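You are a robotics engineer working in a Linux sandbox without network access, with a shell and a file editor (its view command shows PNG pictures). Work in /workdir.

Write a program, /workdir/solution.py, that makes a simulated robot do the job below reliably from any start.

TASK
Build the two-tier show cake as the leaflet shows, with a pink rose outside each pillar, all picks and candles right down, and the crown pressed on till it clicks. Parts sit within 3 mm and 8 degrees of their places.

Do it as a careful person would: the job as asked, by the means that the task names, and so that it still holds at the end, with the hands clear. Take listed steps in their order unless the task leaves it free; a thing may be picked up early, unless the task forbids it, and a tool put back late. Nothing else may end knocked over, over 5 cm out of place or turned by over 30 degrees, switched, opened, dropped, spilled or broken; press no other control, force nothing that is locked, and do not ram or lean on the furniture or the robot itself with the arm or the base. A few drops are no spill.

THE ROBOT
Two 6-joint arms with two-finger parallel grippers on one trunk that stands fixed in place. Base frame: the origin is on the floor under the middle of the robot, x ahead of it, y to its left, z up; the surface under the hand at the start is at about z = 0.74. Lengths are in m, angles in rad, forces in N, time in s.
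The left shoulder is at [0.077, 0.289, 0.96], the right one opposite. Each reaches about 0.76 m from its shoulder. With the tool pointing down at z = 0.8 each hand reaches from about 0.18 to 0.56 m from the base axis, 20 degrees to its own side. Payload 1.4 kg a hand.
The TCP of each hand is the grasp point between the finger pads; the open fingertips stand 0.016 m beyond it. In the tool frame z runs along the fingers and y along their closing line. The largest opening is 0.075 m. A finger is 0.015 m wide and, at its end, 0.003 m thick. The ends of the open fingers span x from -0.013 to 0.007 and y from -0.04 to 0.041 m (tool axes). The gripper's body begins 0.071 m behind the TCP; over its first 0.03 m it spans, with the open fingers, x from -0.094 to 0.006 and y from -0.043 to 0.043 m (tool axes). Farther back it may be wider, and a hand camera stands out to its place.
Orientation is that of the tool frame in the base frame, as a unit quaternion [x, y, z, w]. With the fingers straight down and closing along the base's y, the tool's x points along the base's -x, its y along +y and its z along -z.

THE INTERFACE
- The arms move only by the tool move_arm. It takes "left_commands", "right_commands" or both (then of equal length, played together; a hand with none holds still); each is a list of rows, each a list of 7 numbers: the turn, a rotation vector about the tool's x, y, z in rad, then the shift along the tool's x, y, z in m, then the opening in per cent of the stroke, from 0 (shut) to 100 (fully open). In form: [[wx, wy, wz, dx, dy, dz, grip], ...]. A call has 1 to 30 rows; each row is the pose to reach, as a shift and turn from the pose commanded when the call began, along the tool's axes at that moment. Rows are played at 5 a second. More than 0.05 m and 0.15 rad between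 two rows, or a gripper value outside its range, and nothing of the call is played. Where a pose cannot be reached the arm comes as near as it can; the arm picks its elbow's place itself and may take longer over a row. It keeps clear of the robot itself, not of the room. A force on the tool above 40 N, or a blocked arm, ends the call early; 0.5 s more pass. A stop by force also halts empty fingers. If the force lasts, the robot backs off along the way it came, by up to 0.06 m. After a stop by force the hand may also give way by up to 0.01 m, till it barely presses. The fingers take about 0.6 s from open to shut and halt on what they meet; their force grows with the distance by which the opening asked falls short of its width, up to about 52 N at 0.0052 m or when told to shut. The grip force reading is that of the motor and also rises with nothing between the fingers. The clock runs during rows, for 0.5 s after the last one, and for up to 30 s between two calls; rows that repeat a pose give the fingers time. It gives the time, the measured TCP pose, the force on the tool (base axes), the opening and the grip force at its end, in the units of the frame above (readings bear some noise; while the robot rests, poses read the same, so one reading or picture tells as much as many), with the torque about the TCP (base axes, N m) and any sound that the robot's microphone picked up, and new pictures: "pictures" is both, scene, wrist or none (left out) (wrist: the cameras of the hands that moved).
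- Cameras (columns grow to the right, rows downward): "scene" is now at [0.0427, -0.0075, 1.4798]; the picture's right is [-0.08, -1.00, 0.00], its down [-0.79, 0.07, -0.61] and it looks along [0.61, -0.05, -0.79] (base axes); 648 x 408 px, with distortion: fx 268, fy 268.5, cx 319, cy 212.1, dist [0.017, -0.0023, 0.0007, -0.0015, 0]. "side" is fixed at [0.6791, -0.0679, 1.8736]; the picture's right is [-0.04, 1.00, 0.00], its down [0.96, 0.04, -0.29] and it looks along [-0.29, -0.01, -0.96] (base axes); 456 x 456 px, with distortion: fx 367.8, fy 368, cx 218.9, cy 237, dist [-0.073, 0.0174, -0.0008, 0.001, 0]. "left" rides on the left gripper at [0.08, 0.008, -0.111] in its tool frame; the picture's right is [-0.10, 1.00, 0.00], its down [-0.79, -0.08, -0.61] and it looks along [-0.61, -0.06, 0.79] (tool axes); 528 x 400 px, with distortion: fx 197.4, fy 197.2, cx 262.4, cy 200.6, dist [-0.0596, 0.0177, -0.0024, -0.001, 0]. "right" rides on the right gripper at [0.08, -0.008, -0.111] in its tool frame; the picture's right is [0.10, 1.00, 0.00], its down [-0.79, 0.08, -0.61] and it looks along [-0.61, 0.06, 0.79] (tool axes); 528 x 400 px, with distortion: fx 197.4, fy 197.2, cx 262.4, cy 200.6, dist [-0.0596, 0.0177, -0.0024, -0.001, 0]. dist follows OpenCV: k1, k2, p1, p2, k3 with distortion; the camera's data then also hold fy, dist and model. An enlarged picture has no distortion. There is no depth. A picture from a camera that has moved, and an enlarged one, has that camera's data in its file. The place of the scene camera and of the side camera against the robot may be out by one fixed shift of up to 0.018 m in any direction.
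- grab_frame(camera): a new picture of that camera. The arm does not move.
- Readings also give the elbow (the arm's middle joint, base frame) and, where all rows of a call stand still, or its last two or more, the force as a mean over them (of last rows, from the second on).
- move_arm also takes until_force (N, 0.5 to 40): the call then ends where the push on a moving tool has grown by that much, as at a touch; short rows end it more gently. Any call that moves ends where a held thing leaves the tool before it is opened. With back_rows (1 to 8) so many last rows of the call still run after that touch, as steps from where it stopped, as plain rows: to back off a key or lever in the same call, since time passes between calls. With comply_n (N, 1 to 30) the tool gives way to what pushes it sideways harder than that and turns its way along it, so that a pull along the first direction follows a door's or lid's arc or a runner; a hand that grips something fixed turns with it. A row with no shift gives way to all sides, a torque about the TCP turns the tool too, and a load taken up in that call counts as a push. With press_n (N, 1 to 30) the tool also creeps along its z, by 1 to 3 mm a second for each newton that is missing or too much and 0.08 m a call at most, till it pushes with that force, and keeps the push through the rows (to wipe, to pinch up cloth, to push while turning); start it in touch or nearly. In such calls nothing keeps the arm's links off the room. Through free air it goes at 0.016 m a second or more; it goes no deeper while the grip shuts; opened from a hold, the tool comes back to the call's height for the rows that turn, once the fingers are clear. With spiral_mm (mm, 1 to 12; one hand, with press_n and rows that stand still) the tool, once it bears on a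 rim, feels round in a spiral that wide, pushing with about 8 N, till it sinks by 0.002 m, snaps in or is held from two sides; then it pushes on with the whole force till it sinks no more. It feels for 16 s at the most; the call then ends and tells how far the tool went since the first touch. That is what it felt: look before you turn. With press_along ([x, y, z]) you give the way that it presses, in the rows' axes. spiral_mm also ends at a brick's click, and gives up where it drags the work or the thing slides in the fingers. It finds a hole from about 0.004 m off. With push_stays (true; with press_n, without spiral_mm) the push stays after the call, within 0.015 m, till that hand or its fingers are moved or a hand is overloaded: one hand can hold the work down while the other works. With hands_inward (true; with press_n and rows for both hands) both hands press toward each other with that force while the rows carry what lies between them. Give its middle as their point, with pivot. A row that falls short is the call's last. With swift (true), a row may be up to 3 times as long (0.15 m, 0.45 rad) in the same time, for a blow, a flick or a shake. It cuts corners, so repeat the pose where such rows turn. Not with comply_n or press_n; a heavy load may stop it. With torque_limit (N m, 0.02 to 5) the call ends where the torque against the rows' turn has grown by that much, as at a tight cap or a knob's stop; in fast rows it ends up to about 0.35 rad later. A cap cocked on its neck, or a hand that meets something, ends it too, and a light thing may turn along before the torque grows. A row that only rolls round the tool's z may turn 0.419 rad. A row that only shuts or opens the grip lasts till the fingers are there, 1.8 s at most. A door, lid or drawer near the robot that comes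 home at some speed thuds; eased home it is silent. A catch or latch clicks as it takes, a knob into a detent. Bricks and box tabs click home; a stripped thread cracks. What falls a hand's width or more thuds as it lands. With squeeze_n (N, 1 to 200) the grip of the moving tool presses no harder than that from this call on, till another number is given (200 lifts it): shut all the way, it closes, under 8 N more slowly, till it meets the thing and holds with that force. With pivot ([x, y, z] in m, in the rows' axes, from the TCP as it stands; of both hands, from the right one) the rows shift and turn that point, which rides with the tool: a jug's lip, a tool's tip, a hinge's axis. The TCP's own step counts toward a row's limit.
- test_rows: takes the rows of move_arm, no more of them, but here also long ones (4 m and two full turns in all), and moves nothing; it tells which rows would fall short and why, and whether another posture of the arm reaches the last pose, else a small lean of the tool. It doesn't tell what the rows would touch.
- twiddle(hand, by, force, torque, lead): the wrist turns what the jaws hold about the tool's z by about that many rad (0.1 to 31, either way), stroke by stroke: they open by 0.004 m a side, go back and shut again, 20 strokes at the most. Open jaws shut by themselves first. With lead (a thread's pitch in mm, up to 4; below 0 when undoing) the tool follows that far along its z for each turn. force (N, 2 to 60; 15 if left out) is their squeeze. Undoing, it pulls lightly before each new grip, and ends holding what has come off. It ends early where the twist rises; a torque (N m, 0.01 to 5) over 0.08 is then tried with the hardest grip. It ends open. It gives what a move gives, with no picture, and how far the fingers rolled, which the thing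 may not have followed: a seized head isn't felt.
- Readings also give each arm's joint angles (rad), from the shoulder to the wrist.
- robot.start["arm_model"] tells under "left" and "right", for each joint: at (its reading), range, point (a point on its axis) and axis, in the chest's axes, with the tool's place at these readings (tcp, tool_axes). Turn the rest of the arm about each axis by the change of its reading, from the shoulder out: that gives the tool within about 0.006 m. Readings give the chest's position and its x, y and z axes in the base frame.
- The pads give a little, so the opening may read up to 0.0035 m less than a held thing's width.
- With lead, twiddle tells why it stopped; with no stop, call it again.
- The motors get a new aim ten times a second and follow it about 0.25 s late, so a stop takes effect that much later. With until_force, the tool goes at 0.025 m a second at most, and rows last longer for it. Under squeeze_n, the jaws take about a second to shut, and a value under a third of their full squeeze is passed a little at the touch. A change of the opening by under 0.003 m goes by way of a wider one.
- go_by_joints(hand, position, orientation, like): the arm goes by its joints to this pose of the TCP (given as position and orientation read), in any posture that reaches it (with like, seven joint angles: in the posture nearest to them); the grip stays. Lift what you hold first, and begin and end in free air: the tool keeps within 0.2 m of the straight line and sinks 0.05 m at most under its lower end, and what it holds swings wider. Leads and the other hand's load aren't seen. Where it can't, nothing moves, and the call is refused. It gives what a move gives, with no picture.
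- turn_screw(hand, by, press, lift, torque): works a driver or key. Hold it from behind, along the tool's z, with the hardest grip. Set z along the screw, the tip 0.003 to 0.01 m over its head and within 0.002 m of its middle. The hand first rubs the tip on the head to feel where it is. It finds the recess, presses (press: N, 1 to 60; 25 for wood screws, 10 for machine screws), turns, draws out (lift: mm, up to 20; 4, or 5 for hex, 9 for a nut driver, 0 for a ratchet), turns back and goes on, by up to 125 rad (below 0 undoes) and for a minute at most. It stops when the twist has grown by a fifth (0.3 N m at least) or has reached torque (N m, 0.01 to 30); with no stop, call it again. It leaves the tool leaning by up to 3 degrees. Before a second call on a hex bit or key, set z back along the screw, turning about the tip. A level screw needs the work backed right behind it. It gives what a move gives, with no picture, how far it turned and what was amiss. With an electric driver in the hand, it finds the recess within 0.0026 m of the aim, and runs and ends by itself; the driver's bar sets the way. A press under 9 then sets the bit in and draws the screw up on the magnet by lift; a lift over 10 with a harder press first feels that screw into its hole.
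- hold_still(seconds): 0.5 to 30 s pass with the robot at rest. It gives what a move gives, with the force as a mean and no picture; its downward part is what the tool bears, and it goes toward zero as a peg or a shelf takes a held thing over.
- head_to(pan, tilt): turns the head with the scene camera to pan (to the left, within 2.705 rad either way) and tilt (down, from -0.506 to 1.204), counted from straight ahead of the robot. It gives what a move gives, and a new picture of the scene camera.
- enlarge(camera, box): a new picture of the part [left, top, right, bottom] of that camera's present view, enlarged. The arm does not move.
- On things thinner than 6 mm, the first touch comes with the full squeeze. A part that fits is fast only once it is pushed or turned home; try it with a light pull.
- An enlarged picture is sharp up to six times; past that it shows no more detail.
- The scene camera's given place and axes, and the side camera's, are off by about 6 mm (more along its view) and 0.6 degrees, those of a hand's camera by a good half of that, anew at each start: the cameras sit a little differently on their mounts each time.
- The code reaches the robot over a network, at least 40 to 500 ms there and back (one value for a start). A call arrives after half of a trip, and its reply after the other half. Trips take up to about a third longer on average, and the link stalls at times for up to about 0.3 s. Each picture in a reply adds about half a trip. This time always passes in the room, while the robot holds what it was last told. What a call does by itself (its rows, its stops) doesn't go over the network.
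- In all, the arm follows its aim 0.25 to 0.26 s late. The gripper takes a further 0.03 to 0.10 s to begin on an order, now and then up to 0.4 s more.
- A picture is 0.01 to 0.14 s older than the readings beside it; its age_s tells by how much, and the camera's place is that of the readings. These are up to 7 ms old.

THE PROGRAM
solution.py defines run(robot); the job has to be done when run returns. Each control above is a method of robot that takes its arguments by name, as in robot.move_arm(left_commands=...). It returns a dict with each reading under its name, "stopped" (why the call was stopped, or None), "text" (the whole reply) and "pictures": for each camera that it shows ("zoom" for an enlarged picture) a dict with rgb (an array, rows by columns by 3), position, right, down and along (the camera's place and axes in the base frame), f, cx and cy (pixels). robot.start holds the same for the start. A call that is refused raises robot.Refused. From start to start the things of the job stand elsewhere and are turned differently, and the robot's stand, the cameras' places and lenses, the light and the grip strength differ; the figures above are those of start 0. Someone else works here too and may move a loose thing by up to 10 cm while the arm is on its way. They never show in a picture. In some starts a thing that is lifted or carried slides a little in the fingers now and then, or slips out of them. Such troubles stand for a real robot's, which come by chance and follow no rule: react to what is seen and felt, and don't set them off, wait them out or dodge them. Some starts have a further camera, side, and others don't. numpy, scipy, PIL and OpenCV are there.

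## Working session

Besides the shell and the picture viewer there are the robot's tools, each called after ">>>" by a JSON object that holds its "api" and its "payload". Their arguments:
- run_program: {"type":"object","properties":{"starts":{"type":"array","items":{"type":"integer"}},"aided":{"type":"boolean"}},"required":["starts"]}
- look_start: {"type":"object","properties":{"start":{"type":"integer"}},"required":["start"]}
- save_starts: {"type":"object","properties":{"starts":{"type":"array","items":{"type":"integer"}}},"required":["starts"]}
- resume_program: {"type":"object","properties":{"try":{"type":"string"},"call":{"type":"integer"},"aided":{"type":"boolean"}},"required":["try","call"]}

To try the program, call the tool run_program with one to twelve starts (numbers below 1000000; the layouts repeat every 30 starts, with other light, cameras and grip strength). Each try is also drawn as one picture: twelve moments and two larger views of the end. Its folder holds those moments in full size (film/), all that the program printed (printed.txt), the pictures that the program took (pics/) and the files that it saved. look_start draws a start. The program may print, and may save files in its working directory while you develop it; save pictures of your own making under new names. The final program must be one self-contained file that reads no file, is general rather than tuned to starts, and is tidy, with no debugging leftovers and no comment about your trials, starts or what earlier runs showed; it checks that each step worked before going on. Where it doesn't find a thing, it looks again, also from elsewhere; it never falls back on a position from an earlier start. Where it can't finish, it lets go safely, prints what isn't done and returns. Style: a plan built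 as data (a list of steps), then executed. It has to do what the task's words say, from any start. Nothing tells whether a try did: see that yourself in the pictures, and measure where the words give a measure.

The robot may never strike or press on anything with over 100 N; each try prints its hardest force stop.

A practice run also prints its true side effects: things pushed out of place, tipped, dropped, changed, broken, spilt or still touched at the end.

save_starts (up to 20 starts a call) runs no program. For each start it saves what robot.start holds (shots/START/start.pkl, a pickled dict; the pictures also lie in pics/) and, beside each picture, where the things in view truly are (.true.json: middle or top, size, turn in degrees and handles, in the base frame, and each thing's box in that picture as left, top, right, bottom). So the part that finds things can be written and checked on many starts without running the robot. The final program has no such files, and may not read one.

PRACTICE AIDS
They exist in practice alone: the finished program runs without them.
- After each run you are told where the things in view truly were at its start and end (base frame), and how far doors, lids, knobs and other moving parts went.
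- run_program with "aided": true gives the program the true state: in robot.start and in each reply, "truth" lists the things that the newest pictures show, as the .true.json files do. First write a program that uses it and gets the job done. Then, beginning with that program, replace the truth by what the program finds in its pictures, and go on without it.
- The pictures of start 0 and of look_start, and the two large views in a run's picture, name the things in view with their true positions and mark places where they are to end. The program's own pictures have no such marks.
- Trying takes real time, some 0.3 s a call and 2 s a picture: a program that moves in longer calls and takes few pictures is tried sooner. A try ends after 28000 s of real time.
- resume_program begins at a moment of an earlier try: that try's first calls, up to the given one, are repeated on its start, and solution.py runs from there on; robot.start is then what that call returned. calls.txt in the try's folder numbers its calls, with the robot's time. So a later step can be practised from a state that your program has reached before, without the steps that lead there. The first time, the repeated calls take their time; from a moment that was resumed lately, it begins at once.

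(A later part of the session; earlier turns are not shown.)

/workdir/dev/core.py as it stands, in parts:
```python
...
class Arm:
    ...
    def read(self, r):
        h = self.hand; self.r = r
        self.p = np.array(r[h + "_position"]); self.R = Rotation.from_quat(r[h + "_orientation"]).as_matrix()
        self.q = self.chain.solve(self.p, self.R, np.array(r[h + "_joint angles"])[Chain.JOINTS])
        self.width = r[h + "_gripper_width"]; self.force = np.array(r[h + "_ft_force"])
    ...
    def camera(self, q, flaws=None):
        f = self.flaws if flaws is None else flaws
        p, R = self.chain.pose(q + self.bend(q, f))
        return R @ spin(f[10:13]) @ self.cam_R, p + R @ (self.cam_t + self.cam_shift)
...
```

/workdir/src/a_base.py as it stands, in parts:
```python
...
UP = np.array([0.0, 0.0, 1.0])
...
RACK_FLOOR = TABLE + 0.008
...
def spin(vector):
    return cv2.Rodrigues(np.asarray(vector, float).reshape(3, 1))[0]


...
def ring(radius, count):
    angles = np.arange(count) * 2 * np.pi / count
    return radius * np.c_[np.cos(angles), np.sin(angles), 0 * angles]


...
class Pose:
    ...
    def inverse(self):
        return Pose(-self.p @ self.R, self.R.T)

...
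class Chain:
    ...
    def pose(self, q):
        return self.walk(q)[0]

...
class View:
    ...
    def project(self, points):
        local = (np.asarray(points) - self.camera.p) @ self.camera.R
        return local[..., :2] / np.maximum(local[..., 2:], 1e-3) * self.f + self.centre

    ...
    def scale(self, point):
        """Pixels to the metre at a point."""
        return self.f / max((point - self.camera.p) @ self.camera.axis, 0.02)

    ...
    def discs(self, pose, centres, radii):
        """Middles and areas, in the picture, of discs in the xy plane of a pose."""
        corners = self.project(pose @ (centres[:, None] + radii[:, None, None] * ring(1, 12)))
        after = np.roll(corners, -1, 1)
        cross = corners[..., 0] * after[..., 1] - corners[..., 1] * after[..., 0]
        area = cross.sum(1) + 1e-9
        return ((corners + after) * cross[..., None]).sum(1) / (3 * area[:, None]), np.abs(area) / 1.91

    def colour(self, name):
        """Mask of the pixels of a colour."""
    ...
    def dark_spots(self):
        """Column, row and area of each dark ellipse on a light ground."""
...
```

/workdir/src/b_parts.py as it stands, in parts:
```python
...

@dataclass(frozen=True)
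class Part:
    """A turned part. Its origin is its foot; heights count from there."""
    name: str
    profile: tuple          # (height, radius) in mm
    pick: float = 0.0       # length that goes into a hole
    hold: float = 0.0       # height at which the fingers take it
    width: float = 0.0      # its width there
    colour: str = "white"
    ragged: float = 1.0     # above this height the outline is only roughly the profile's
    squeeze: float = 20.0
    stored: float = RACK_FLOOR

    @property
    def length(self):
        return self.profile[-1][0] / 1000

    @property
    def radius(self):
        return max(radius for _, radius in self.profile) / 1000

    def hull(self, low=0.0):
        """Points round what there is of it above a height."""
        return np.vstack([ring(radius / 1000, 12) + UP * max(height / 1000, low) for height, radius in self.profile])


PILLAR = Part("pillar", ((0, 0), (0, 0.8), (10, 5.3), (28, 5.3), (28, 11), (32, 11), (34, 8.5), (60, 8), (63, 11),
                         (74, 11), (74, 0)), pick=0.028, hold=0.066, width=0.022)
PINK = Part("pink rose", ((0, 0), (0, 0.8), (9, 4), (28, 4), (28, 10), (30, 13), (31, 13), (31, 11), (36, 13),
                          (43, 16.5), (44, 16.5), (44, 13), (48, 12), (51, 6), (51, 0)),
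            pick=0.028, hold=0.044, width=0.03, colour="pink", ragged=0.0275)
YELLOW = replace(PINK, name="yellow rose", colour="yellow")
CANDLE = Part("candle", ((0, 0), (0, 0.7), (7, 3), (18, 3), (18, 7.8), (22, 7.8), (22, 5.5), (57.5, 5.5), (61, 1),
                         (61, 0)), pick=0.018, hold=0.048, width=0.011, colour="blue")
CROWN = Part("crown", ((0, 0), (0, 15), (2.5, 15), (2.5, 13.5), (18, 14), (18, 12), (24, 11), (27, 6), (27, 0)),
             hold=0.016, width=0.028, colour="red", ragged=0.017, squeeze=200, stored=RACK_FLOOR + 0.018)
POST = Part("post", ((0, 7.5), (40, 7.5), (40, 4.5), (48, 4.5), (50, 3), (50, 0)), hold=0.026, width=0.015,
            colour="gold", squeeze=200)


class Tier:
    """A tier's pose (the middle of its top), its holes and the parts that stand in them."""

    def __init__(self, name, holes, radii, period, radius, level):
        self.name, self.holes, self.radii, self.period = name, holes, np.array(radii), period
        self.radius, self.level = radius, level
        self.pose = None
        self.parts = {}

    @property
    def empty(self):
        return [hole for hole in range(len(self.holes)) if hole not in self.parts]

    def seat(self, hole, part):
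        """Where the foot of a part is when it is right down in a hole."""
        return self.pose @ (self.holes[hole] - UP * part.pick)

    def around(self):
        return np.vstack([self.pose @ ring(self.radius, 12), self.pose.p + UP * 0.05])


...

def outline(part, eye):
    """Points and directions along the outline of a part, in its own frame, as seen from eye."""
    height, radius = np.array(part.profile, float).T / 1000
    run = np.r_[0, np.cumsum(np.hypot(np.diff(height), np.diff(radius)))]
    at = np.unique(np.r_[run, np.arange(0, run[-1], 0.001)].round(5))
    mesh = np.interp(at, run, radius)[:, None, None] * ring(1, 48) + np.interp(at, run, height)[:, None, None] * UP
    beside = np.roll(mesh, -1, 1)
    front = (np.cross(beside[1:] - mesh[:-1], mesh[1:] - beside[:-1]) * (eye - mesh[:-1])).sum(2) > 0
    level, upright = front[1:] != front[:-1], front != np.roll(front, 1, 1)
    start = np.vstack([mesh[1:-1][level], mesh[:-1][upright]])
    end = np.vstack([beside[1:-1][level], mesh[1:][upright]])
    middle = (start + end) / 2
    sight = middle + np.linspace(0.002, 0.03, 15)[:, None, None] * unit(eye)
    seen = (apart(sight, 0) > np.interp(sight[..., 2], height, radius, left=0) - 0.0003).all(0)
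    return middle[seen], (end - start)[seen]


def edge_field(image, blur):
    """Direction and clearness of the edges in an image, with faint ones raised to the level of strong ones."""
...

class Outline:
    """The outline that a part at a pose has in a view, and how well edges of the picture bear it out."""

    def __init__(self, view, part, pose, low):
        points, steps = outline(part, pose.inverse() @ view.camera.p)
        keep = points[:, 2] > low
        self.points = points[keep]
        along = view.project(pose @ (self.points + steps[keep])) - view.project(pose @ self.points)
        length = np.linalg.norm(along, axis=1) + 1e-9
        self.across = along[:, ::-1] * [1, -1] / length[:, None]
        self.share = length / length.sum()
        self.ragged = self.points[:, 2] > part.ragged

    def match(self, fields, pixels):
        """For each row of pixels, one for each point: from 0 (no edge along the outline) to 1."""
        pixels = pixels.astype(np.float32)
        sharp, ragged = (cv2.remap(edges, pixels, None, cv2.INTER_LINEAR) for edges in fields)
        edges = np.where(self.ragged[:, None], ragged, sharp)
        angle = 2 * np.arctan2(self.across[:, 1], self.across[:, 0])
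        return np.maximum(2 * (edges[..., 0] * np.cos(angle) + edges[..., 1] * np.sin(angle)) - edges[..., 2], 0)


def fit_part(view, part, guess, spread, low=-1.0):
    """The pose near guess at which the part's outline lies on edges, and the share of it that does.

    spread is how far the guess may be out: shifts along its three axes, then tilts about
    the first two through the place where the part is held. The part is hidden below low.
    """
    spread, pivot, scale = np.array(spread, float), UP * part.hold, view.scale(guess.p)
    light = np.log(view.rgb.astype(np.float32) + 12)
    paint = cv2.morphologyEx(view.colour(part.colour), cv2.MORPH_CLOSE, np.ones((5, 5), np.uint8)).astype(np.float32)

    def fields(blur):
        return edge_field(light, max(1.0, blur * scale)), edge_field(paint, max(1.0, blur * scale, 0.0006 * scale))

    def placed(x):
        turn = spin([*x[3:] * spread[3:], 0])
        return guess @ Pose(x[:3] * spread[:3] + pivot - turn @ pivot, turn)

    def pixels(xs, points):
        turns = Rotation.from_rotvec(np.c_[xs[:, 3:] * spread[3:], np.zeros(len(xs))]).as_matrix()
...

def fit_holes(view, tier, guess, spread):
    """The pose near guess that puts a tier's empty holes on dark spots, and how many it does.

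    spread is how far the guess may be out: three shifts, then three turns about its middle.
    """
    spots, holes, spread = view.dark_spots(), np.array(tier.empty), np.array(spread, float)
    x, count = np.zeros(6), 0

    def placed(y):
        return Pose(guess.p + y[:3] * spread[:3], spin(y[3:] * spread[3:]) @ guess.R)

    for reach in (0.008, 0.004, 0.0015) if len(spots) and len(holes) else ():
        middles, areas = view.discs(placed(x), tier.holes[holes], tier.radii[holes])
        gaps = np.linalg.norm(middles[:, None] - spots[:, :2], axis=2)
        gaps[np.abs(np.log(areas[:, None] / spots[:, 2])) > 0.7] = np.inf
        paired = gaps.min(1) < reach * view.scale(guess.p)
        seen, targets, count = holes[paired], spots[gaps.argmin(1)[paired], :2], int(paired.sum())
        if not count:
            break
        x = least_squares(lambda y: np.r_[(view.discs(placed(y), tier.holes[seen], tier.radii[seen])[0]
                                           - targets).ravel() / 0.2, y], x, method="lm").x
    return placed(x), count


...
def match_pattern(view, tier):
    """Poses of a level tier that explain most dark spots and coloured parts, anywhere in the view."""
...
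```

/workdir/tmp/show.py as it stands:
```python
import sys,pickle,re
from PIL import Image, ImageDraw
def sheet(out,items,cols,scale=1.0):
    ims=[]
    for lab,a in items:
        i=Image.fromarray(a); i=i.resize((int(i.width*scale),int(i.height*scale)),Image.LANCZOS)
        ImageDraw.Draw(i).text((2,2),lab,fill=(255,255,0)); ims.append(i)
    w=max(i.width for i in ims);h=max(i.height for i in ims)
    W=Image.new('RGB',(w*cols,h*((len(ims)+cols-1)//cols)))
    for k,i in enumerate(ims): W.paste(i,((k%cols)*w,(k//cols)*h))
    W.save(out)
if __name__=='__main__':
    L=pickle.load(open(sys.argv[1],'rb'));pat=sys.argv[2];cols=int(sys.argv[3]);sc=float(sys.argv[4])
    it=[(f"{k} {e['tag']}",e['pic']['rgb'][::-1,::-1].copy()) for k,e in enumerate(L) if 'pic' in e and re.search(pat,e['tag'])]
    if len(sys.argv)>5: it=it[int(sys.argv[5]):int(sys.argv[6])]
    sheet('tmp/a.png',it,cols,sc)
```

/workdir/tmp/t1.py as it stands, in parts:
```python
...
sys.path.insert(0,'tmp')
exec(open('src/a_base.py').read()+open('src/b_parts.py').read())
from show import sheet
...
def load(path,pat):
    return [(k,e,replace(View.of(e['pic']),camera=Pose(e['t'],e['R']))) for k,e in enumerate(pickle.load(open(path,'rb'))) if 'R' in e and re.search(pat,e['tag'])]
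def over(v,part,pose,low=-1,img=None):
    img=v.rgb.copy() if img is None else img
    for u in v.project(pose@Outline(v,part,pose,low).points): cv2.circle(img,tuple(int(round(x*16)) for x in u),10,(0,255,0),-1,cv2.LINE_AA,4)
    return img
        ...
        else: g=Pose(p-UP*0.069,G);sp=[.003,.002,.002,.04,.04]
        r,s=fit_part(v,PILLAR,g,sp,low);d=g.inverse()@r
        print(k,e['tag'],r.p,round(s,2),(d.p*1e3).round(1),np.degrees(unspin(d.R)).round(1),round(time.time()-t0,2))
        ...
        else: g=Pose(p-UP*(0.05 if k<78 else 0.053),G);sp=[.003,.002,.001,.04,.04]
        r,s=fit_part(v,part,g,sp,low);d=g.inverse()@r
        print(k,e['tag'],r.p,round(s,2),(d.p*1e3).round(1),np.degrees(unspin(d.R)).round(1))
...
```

View /workdir/tmp/a.png

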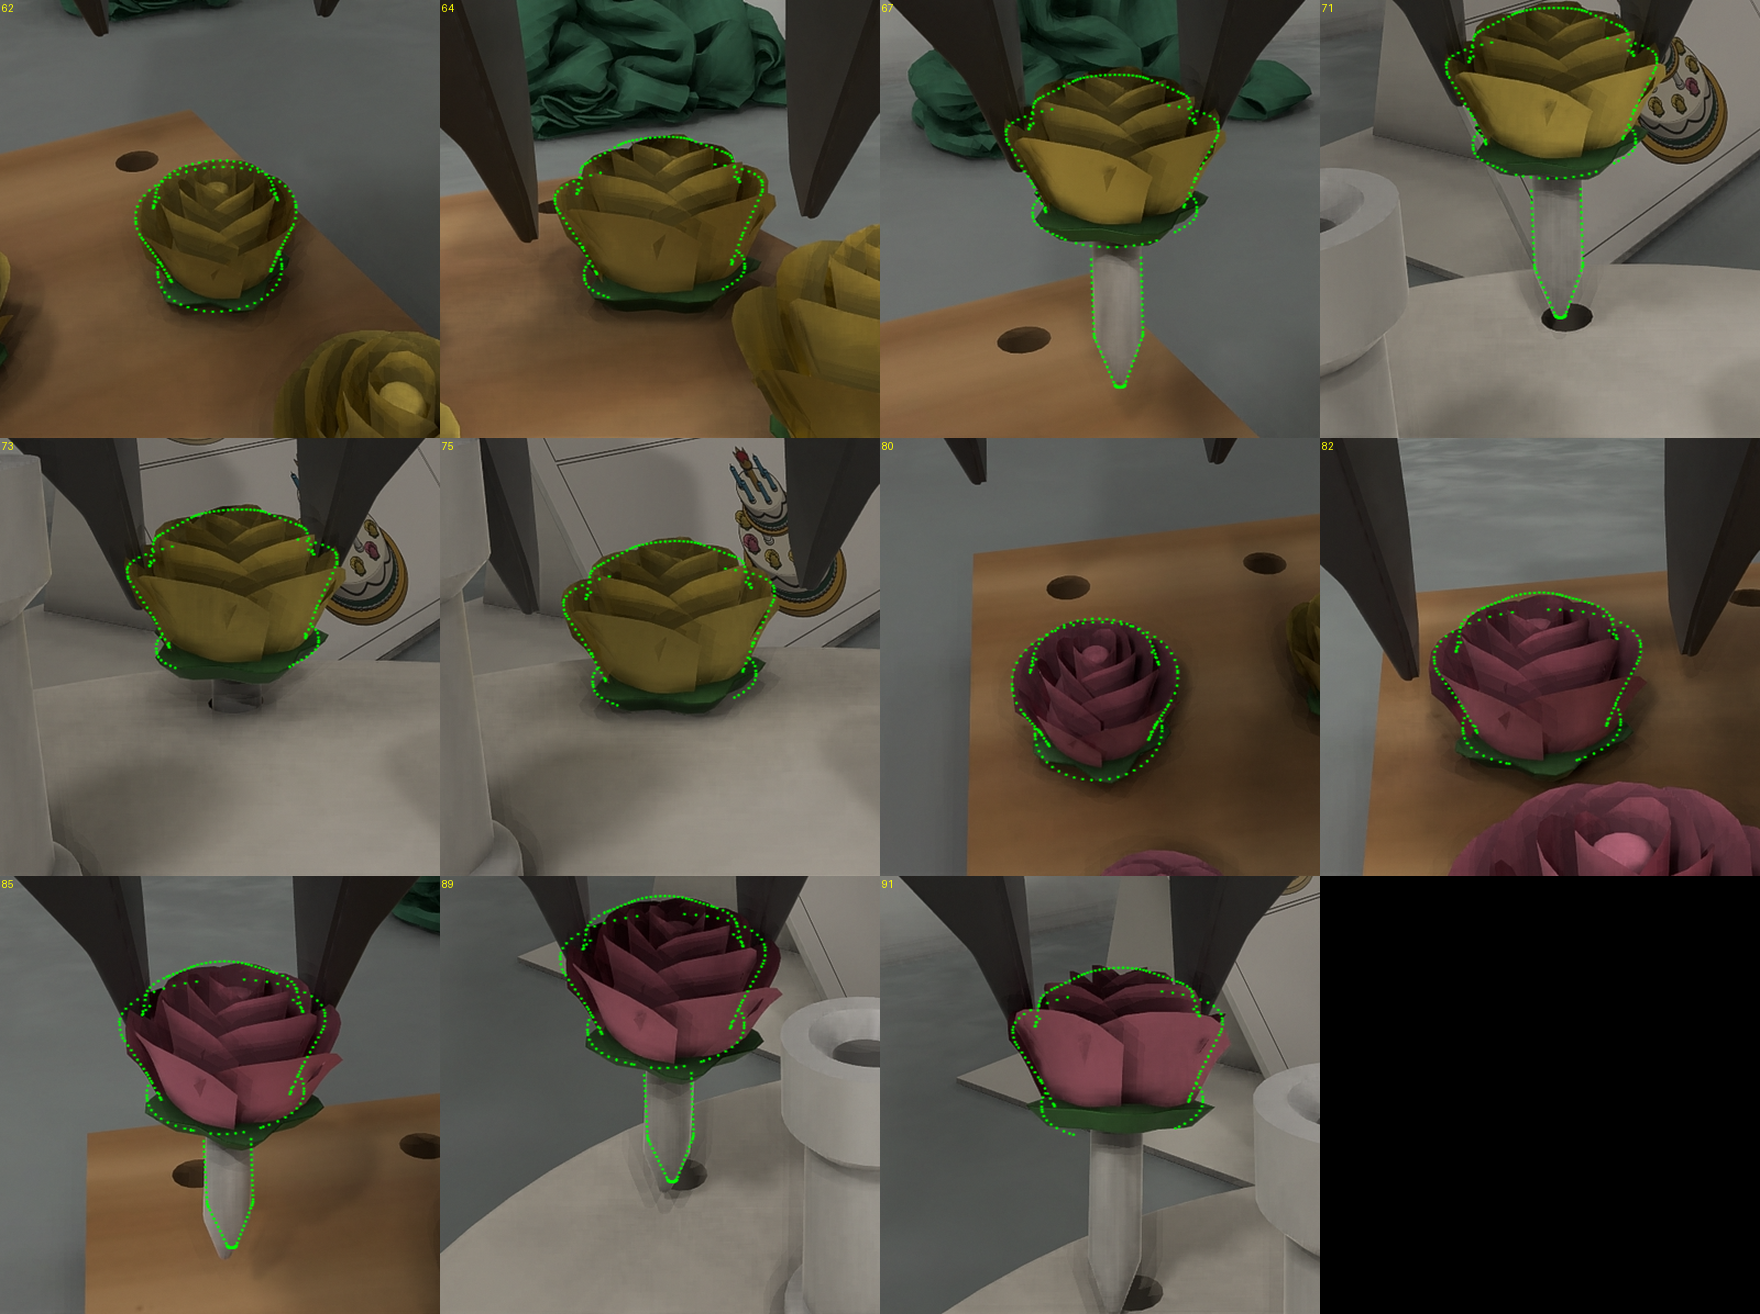

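```bash
cd /workdir; python3 - <<'EOF'
s=open('src/b_parts.py').read()
a=s.index('@dataclass(frozen=True)\nclass Part');b=s.index('class Tier')
s=s[:a]+'''@dataclass(frozen=True)
class Part:
    """A turned part. Its origin is its foot; heights count from there."""
    name: str
    profile: tuple          # (height, radius) in mm
    head: tuple = ()        # the rough profile of a top that is told by its colour alone
    colour: str = "white"
    pick: float = 0.0       # length that goes into a hole
    hold: float = 0.0       # height at which the fingers take it
    width: float = 0.0      # its width there
    smooth: float = 1.0     # height up to which the profile is exact
    squeeze: float = 20.0
    stored: float = RACK_FLOOR

    @property
    def length(self):
        return max(height for height, _ in self.profile + self.head) / 1000

    @property
    def radius(self):
        return max(radius for _, radius in self.profile + self.head) / 1000

    def hull(self, low=0.0):
        """Points round what there is of it above a height."""
        return np.vstack([ring(radius / 1000, 12) + UP * max(height / 1000, low)
                          for height, radius in self.profile + self.head])


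PILLAR = Part("pillar", ((0, 0), (0, 0.8), (10, 5.3), (28, 5.3), (28, 11), (32, 11), (34, 8.5), (60, 8), (63, 11),
                         (74, 11), (74, 0)), pick=0.028, hold=0.066, width=0.022)
PINK = Part("pink rose", ((0, 0), (0, 0.8), (9, 4), (28, 4), (28, 10), (30, 14), (31, 14), (31, 0)),
            ((31, 0), (31, 10.5), (36, 13.5), (42, 16.5), (44, 16), (48, 12), (51, 5), (51, 0)),
            "pink", pick=0.028, hold=0.044, width=0.03, smooth=0.0275)
YELLOW = replace(PINK, name="yellow rose", colour="yellow")
CANDLE = Part("candle", ((0, 0), (0, 0.7), (7, 3), (18, 3), (18, 7.8), (22, 7.8), (22, 5.5), (57.5, 5.5), (61, 1),
                         (61, 0)), colour="blue", pick=0.018, hold=0.048, width=0.011)
CROWN = Part("crown", ((0, 0), (0, 15), (2.5, 15), (2.5, 13.5), (18, 14), (18, 0)),
             ((18, 0), (18, 12), (24, 11), (27, 6), (27, 0)), "red", hold=0.016, width=0.028, smooth=0.017,
             squeeze=200, stored=RACK_FLOOR + 0.018)
POST = Part("post", ((0, 7.5), (40, 7.5), (40, 4.5), (48, 4.5), (50, 3), (50, 0)), colour="gold", hold=0.026,
            width=0.015, squeeze=200)


'''+s[b:]
s=s.replace('''def outline(part, eye):
    """Points and directions along the outline of a part, in its own frame, as seen from eye."""
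    height, radius = np.array(part.profile, float).T / 1000''','''def outline(profile, eye):
    """Points and steps along the outline of a turned shape, in its own frame, as seen from eye."""
    height, radius = np.array(profile, float).T / 1000''')
s=s.replace("np.interp(sight[..., 2], height, radius, left=0)","np.interp(sight[..., 2], height, radius, left=0, right=0)")
a=s.index('class Outline');b=s.index('def fit_holes')
s=s[:a]+'''class Outline:
    """The outline that a part at a pose has in a view, and how well edges of the picture bear it out."""

    def __init__(self, view, part, pose, low):
        eye = pose.inverse() @ view.camera.p
        points, steps = outline(part.profile, eye)
        keep = (points[:, 2] > low) & (points[:, 2] < part.smooth)
        points, steps = points[keep], steps[keep]
        if part.head:
            points, steps = map(np.vstack, zip((points, steps), outline(part.head, eye)))
        self.points, self.ragged = points, np.arange(len(points)) >= keep.sum()
        along = view.project(pose @ (points + steps)) - view.project(pose @ points)
        length = np.linalg.norm(along, axis=1) + 1e-9
        self.across = along[:, ::-1] * [1, -1] / length[:, None]
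        self.share = length * np.where(self.ragged, 0.3, 1)
        self.share /= self.share.sum()

    def match(self, fields, pixels):
        """For each row of pixels, one for each point: from 0 (no edge along the outline) to 1."""
        edges = np.zeros(pixels.shape[:2] + (3,), np.float32)
        for image, chosen in zip(fields, (~self.ragged, self.ragged)):
            if chosen.any():
                edges[:, chosen] = cv2.remap(image, pixels[:, chosen].astype(np.float32), None, cv2.INTER_LINEAR)
        angle = 2 * np.arctan2(self.across[:, 1], self.across[:, 0])
        return np.maximum(2 * (edges[..., 0] * np.cos(angle) + edges[..., 1] * np.sin(angle)) - edges[..., 2], 0)


class Fit:
    """Finds the pose near a guess at which a part's outline lies on edges, and the share of it that does.

    spread is how far the guess may be out: shifts along its three axes, then tilts about
    the first two through the place where the part is held. The part is hidden below low.
    """

    def __init__(self, view, part, guess, spread, low=-1.0):
        self.view, self.part, self.guess, self.low = view, part, guess, low
        self.spread, self.pivot, self.scale = np.array(spread, float), UP * part.hold, view.scale(guess.p)
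        starts, fine = self.search(self.fields(max(0.0006, self.spread[:3].max() / 7))), self.fields(0.00012)
        results = [self.snap(fine, self.snap(fine, x, 0.0012)[0], 0.0006) for x in starts]
        x, _ = max(results, key=lambda result: result[1] - 0.004 * result[0] @ result[0])
        x, self.share = self.snap(fine, x, 0.0005)
        self.pose = self.placed(x)

    def fields(self, blur):
        light = np.log(self.view.rgb.astype(np.float32) + 12)
        paint = cv2.morphologyEx(self.view.colour(self.part.colour), cv2.MORPH_CLOSE, np.ones((5, 5), np.uint8))
        return (edge_field(light, max(1.0, blur * self.scale)),
                edge_field(paint.astype(np.float32), max(1.0, max(blur, 0.0008) * self.scale)))

    def placed(self, x):
        turn = spin([*x[3:] * self.spread[3:], 0])
        return self.guess @ Pose(x[:3] * self.spread[:3] + self.pivot - turn @ self.pivot, turn)

    def pixels(self, xs, points):
        turns = Rotation.from_rotvec(np.c_[xs[:, 3:] * self.spread[3:], np.zeros(len(xs))]).as_matrix()
        moved = (points - self.pivot) @ turns.transpose(0, 2, 1) + self.pivot + xs[:, None, :3] * self.spread[:3]
        return self.view.project(self.guess @ moved)

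    def search(self, fields):
        """A few distinct starting points, by trying many at random."""
        random, line = np.random.default_rng(0), Outline(self.view, self.part, self.guess, self.low)
        xs = random.normal(0, 1.3, (4000, 5))
        for step in (0.3, 0.15, 0.08, 0.04):
            score = line.match(fields, self.pixels(xs, line.points)) @ line.share - 0.003 * (xs ** 2).sum(1)
            order = np.argsort(-score)[:400]
            marks, starts = self.pixels(xs[order], line.points[::10]) / self.scale, [0]
            for k in range(1, len(order)):
                if len(starts) < 4 and np.abs(marks[starts] - marks[k]).max((1, 2)).min() > 0.0015:
                    starts.append(k)
            best = xs[order[starts]]
            xs = np.vstack([best, np.repeat(best, 150, 0) + random.normal(0, step, (150 * len(best), 5))])
        return best

    def snap(self, fields, x, reach):
        """Draws the outline to the nearest edges within reach."""
        line = Outline(self.view, self.part, self.placed(x), self.low)
        start, way = self.pixels(x[None], line.points)[0], np.linspace(-1, 1, 31)[:, None]
        steps = way * np.where(line.ragged, 0.0025, reach) * self.scale
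        match = line.match(fields, start + steps[..., None] * line.across)
        peak = (match * (1 - 0.3 * way ** 2)).argmax(0).clip(1, 29)
        before, top, after = (match[peak + k, np.arange(len(peak))] for k in (-1, 0, 1))
        found = (peak - 15 + np.clip((after - before) / (4 * top - 2 * before - 2 * after + 1e-6), -1, 1)) * steps[16]
        noise = np.where(line.ragged, 0.0006 * self.scale, max(0.00013 * self.scale, 0.5))

        def misses(y):
            return (((self.pixels(y[None], line.points)[0] - start) * line.across).sum(1) - found) / noise

        def cost(y):
            return np.r_[np.sqrt(20 * line.share * top) * np.arctan(misses(y) / 2) * 2, y]

        x = least_squares(cost, x, method="lm", ftol=1e-4).x
        return x, line.share @ (np.minimum(top * 2, 1) * np.exp(-(misses(x) / 2.5) ** 2))


'''+s[b:]
open('src/b_parts.py','w').write(s)
t=open('tmp/t1.py').read().replace("r,s=fit_part(v,PILLAR,g,sp,low)","F=Fit(v,PILLAR,g,sp,low);r,s=F.pose,F.share").replace("r,s=fit_part(v,part,g,sp,low)","F=Fit(v,part,g,sp,low);r,s=F.pose,F.share")
open('tmp/t1.py','w').write(t)
EOF
python3 tmp/t1.py
```

```text
36 pabove [0.5439 0.2319 0.7461] 0.87 [-3.5  2.4 -1.9] [ 0.3 -0.1  0. ] 0.22
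39 pat [0.5439 0.2307 0.7468] 0.82 [-3.2  1.1 -0.4] [ 1.5 -0.2 -0. ] 0.18
41 plift [0.5434 0.2304 0.7939] 0.81 [-2.7  0.9 -0.4] [ 1.3 -0.6 -0. ] 0.23
45 phover [ 0.5252 -0.0064  0.8124] 0.63 [-2.4  1.  -0.6] [ 1.4 -0.6 -0. ] 0.21
48 pdone [ 0.5281 -0.0093  0.7778] 0.76 [-1.1  0.1 -0.2] [ 0.1  0.1 -0. ] 0.18
52 pabove [0.5349 0.2891 0.746 ] 0.86 [-4.1  2.  -2. ] [ 0.3  0.1 -0. ] 0.17
55 pat [0.5346 0.2882 0.7467] 0.81 [-4.8  1.5 -1.5] [ 1.7  0.1 -0. ] 0.18
57 plift [0.534  0.2886 0.794 ] 0.8 [-4.1  1.5 -1.4] [ 1.7 -0.6 -0. ] 0.21
61 phover [ 0.4613 -0.0402  0.8112] 0.68 [-3.9  1.3 -1.6] [ 1.5 -0.6  0. ] 0.2
64 pdone [ 0.4646 -0.0447  0.7788] 0.73 [-0.5 -0.   0.8] [ 0.1  0.1 -0. ] 0.18
68 pabove [0.5261 0.3471 0.7455] 0.86 [-4.6  3.6 -2.5] [0.5 0.  0. ] 0.18
71 pat [0.5257 0.3465 0.747 ] 0.79 [-4.8  3.2 -0.2] [ 3.1 -0.6 -0. ] 0.2
73 plift [0.5244 0.3462 0.7934] 0.82 [-3.8  2.9 -0.3] [ 2.9 -1.3  0. ] 0.22
77 phover [0.4633 0.0329 0.8113] 0.65 [-2.9  2.8 -0.7] [ 2.8 -1.6 -0. ] 0.21
80 pdone [0.4648 0.0281 0.7779] 0.74 [-1.7  0.2 -0.1] [0.2 0.1 0. ] 0.18
62 above [0.4861 0.2232 0.7477] 0.88 [-4.2  1.4 -0.3] [-0.1  0.   0. ]
64 at [0.4888 0.2219 0.7478] 0.8 [-1.3  1.3  0.5] [ 0.1 -0.4 -0. ]
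67 lifted [0.4842 0.2237 0.7958] 0.82 [-4.9  1.5  0.8] [ 2.5  2.6 -0. ]
71 hover [ 0.5468 -0.0602  0.8102] 0.68 [-3.7  1.5  0.7] [2.8 1.7 0. ]
73 in [ 0.5502 -0.0658  0.7858] 0.84 [-2.  -0.1  0.9] [ 0.7 -0.5  0. ]
75 released [ 0.55   -0.0645  0.7787] 0.88 [ 0.3 -0.4  0.7] [-0.  0.  0.]
80 above [0.4685 0.3381 0.7465] 0.86 [-4.3  2.5 -1.5] [-0.1  0.1  0. ]
82 at [0.471  0.3373 0.7467] 0.77 [-1.4  1.9 -0.3] [-1.1  0.1 -0. ]
85 lifted [0.4648 0.3379 0.7962] 0.8 [-5.7  3.6  1.2] [5.1 1.9 0. ]
89 hover [ 0.5668 -0.0032  0.8086] 0.76 [-4.6  3.4  1. ] [ 4.7  0.8 -0. ]
91 in [ 0.5849 -0.0176  0.8012] 0.54 [ 2.8  0.5 -0.1] [ 0.2  1.8 -0. ]
```

View /workdir/tmp/a.png

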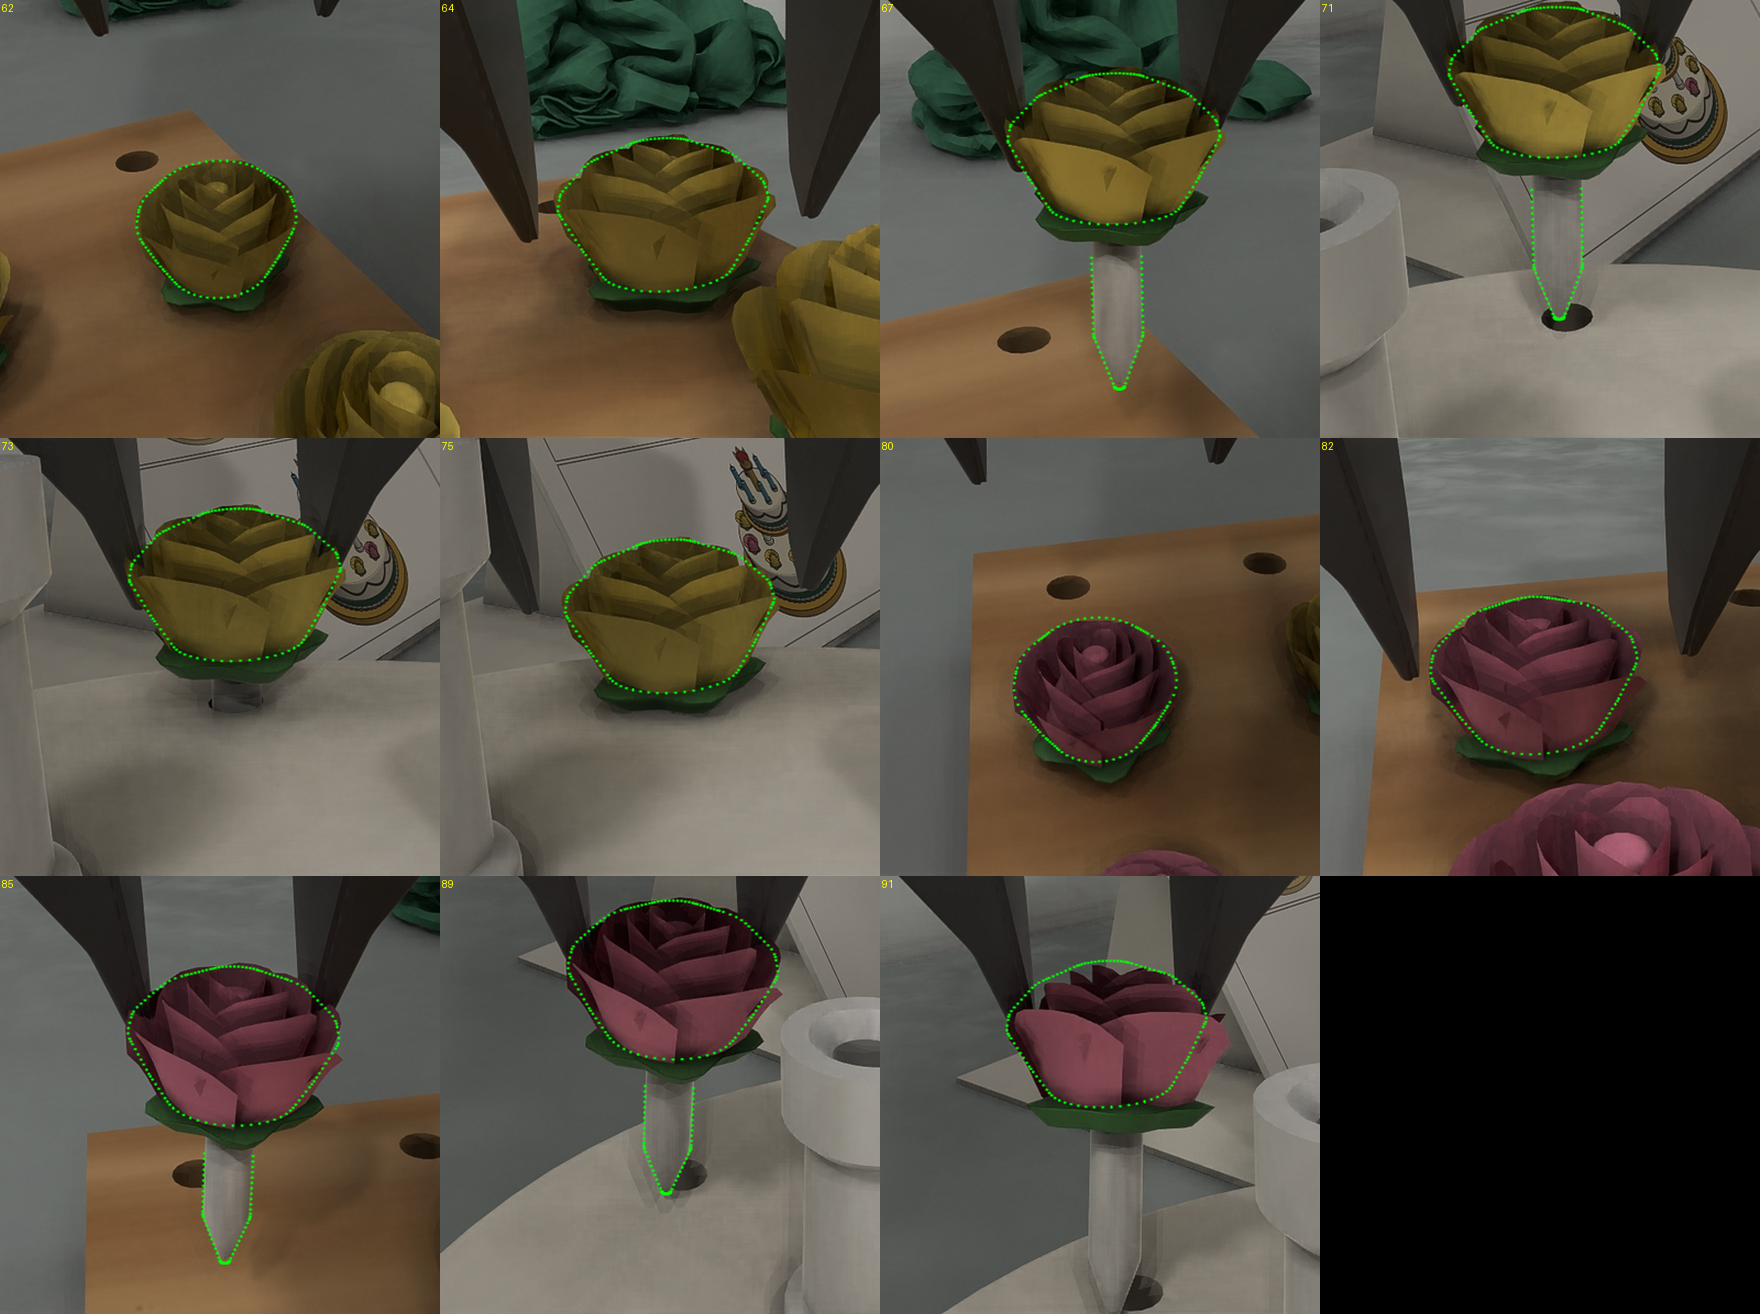

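```bash
cd /workdir; cat > tmp/t2.py <<'EOF'
exec(open('tmp/t1.py').read().split("if __name__")[0])
U=Tier('upper',ring(0.04,6),[0.0035]*6,np.pi/3,0.055,0.81)
out=[]
def dots(v,X,img,col=(0,255,0),r=16):
    for u in v.project(X): cv2.circle(img,tuple(int(round(x*16)) for x in u),r,col,-1,cv2.LINE_AA,4)
    return img
P={}
for k,e,v in load('runs/013_start0/log.pkl','^(uabove|uat|uhigh)$'):
    U.level=0.81 if e['tag']!='uhigh' else e['tool'][0][2]-0.03
    ps=match_pattern(v,U);g=ps[0]
    p,n=fit_holes(v,U,g,[.005,.005,.005,.05,.05,.1])
    sp=v.dark_spots();m,a=v.discs(p,U.holes,U.radii);D=np.linalg.norm(m[:,None]-sp[:,:2],axis=2)
    print(k,e['tag'],len(ps),p.p,np.degrees([p.yaw,p.tilt]),n,D.min(1),np.sqrt(sp[D.argmin(1),2]/a)*3.5)
    P[k]=p
    F=Fit(v,POST,p,[.001,.001,.001,.01,.01]);print(F.share,(p.inverse()@F.pose).p)
    img=over(v,POST,p);dots(v,p@ring(0.055,60),img,(255,0,0));out.append((str(k),img[::-1,::-1].copy()))
for k,e,v in load('runs/013_start0/log.pkl','^(under)$'):
    p=P[k+1];img=v.rgb.copy()
    dots(v,p@(ring(0.066,90)-UP*0.054),img,(255,0,0));dots(v,p@(ring(0.042,6)-UP*0.062),img,r=40);dots(v,p@(ring(0.055,90)),img,(0,255,255));over(v,POST,p,img=img)
    out.append((str(k),img[::-1,::-1].copy()))
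sheet('tmp/a.png',out,3,1.2)
EOF
python3 tmp/t2.py
```

```text
88 uabove 1 [ 0.5059 -0.3583  0.8015] [-99.9731   0.6454] 6 [0.0564 0.0697 0.0635 0.0461 0.0414 0.038 ] [3.3885 3.4151 3.4229 3.425  3.4144 3.4178]
0.574775149307941 [ 0.0002 -0.0023 -0.0004]
90 uat 1 [ 0.5058 -0.3571  0.8029] [-99.8918   0.5854] 6 [0.0572 0.1078 0.057  0.0462 0.0405 0.0127] [3.4166 3.4415 3.3656 3.417  3.4177 3.3991]
0.5897630156832835 [ 0.0001 -0.0026 -0.001 ]
97 uhigh 1 [ 0.48   -0.1719  0.9742] [-40.4736   2.5738] 6 [0.1776 0.0609 0.0678 0.0385 0.0109 0.0927] [3.5068 3.3034 3.4187 3.399  3.4069 3.3471]
0.5420852402055595 [-0.0005 -0.0004 -0.0011]
100 uhigh 1 [ 0.4804 -0.1736  0.9723] [107.7191   2.7876] 6 [0.0384 0.0445 0.069  0.1187 0.118  0.082 ] [3.4456 3.4054 3.4044 3.3379 3.3972 3.3503]
0.5525224412996222 [-0.0002  0.0007 -0.0011]
```

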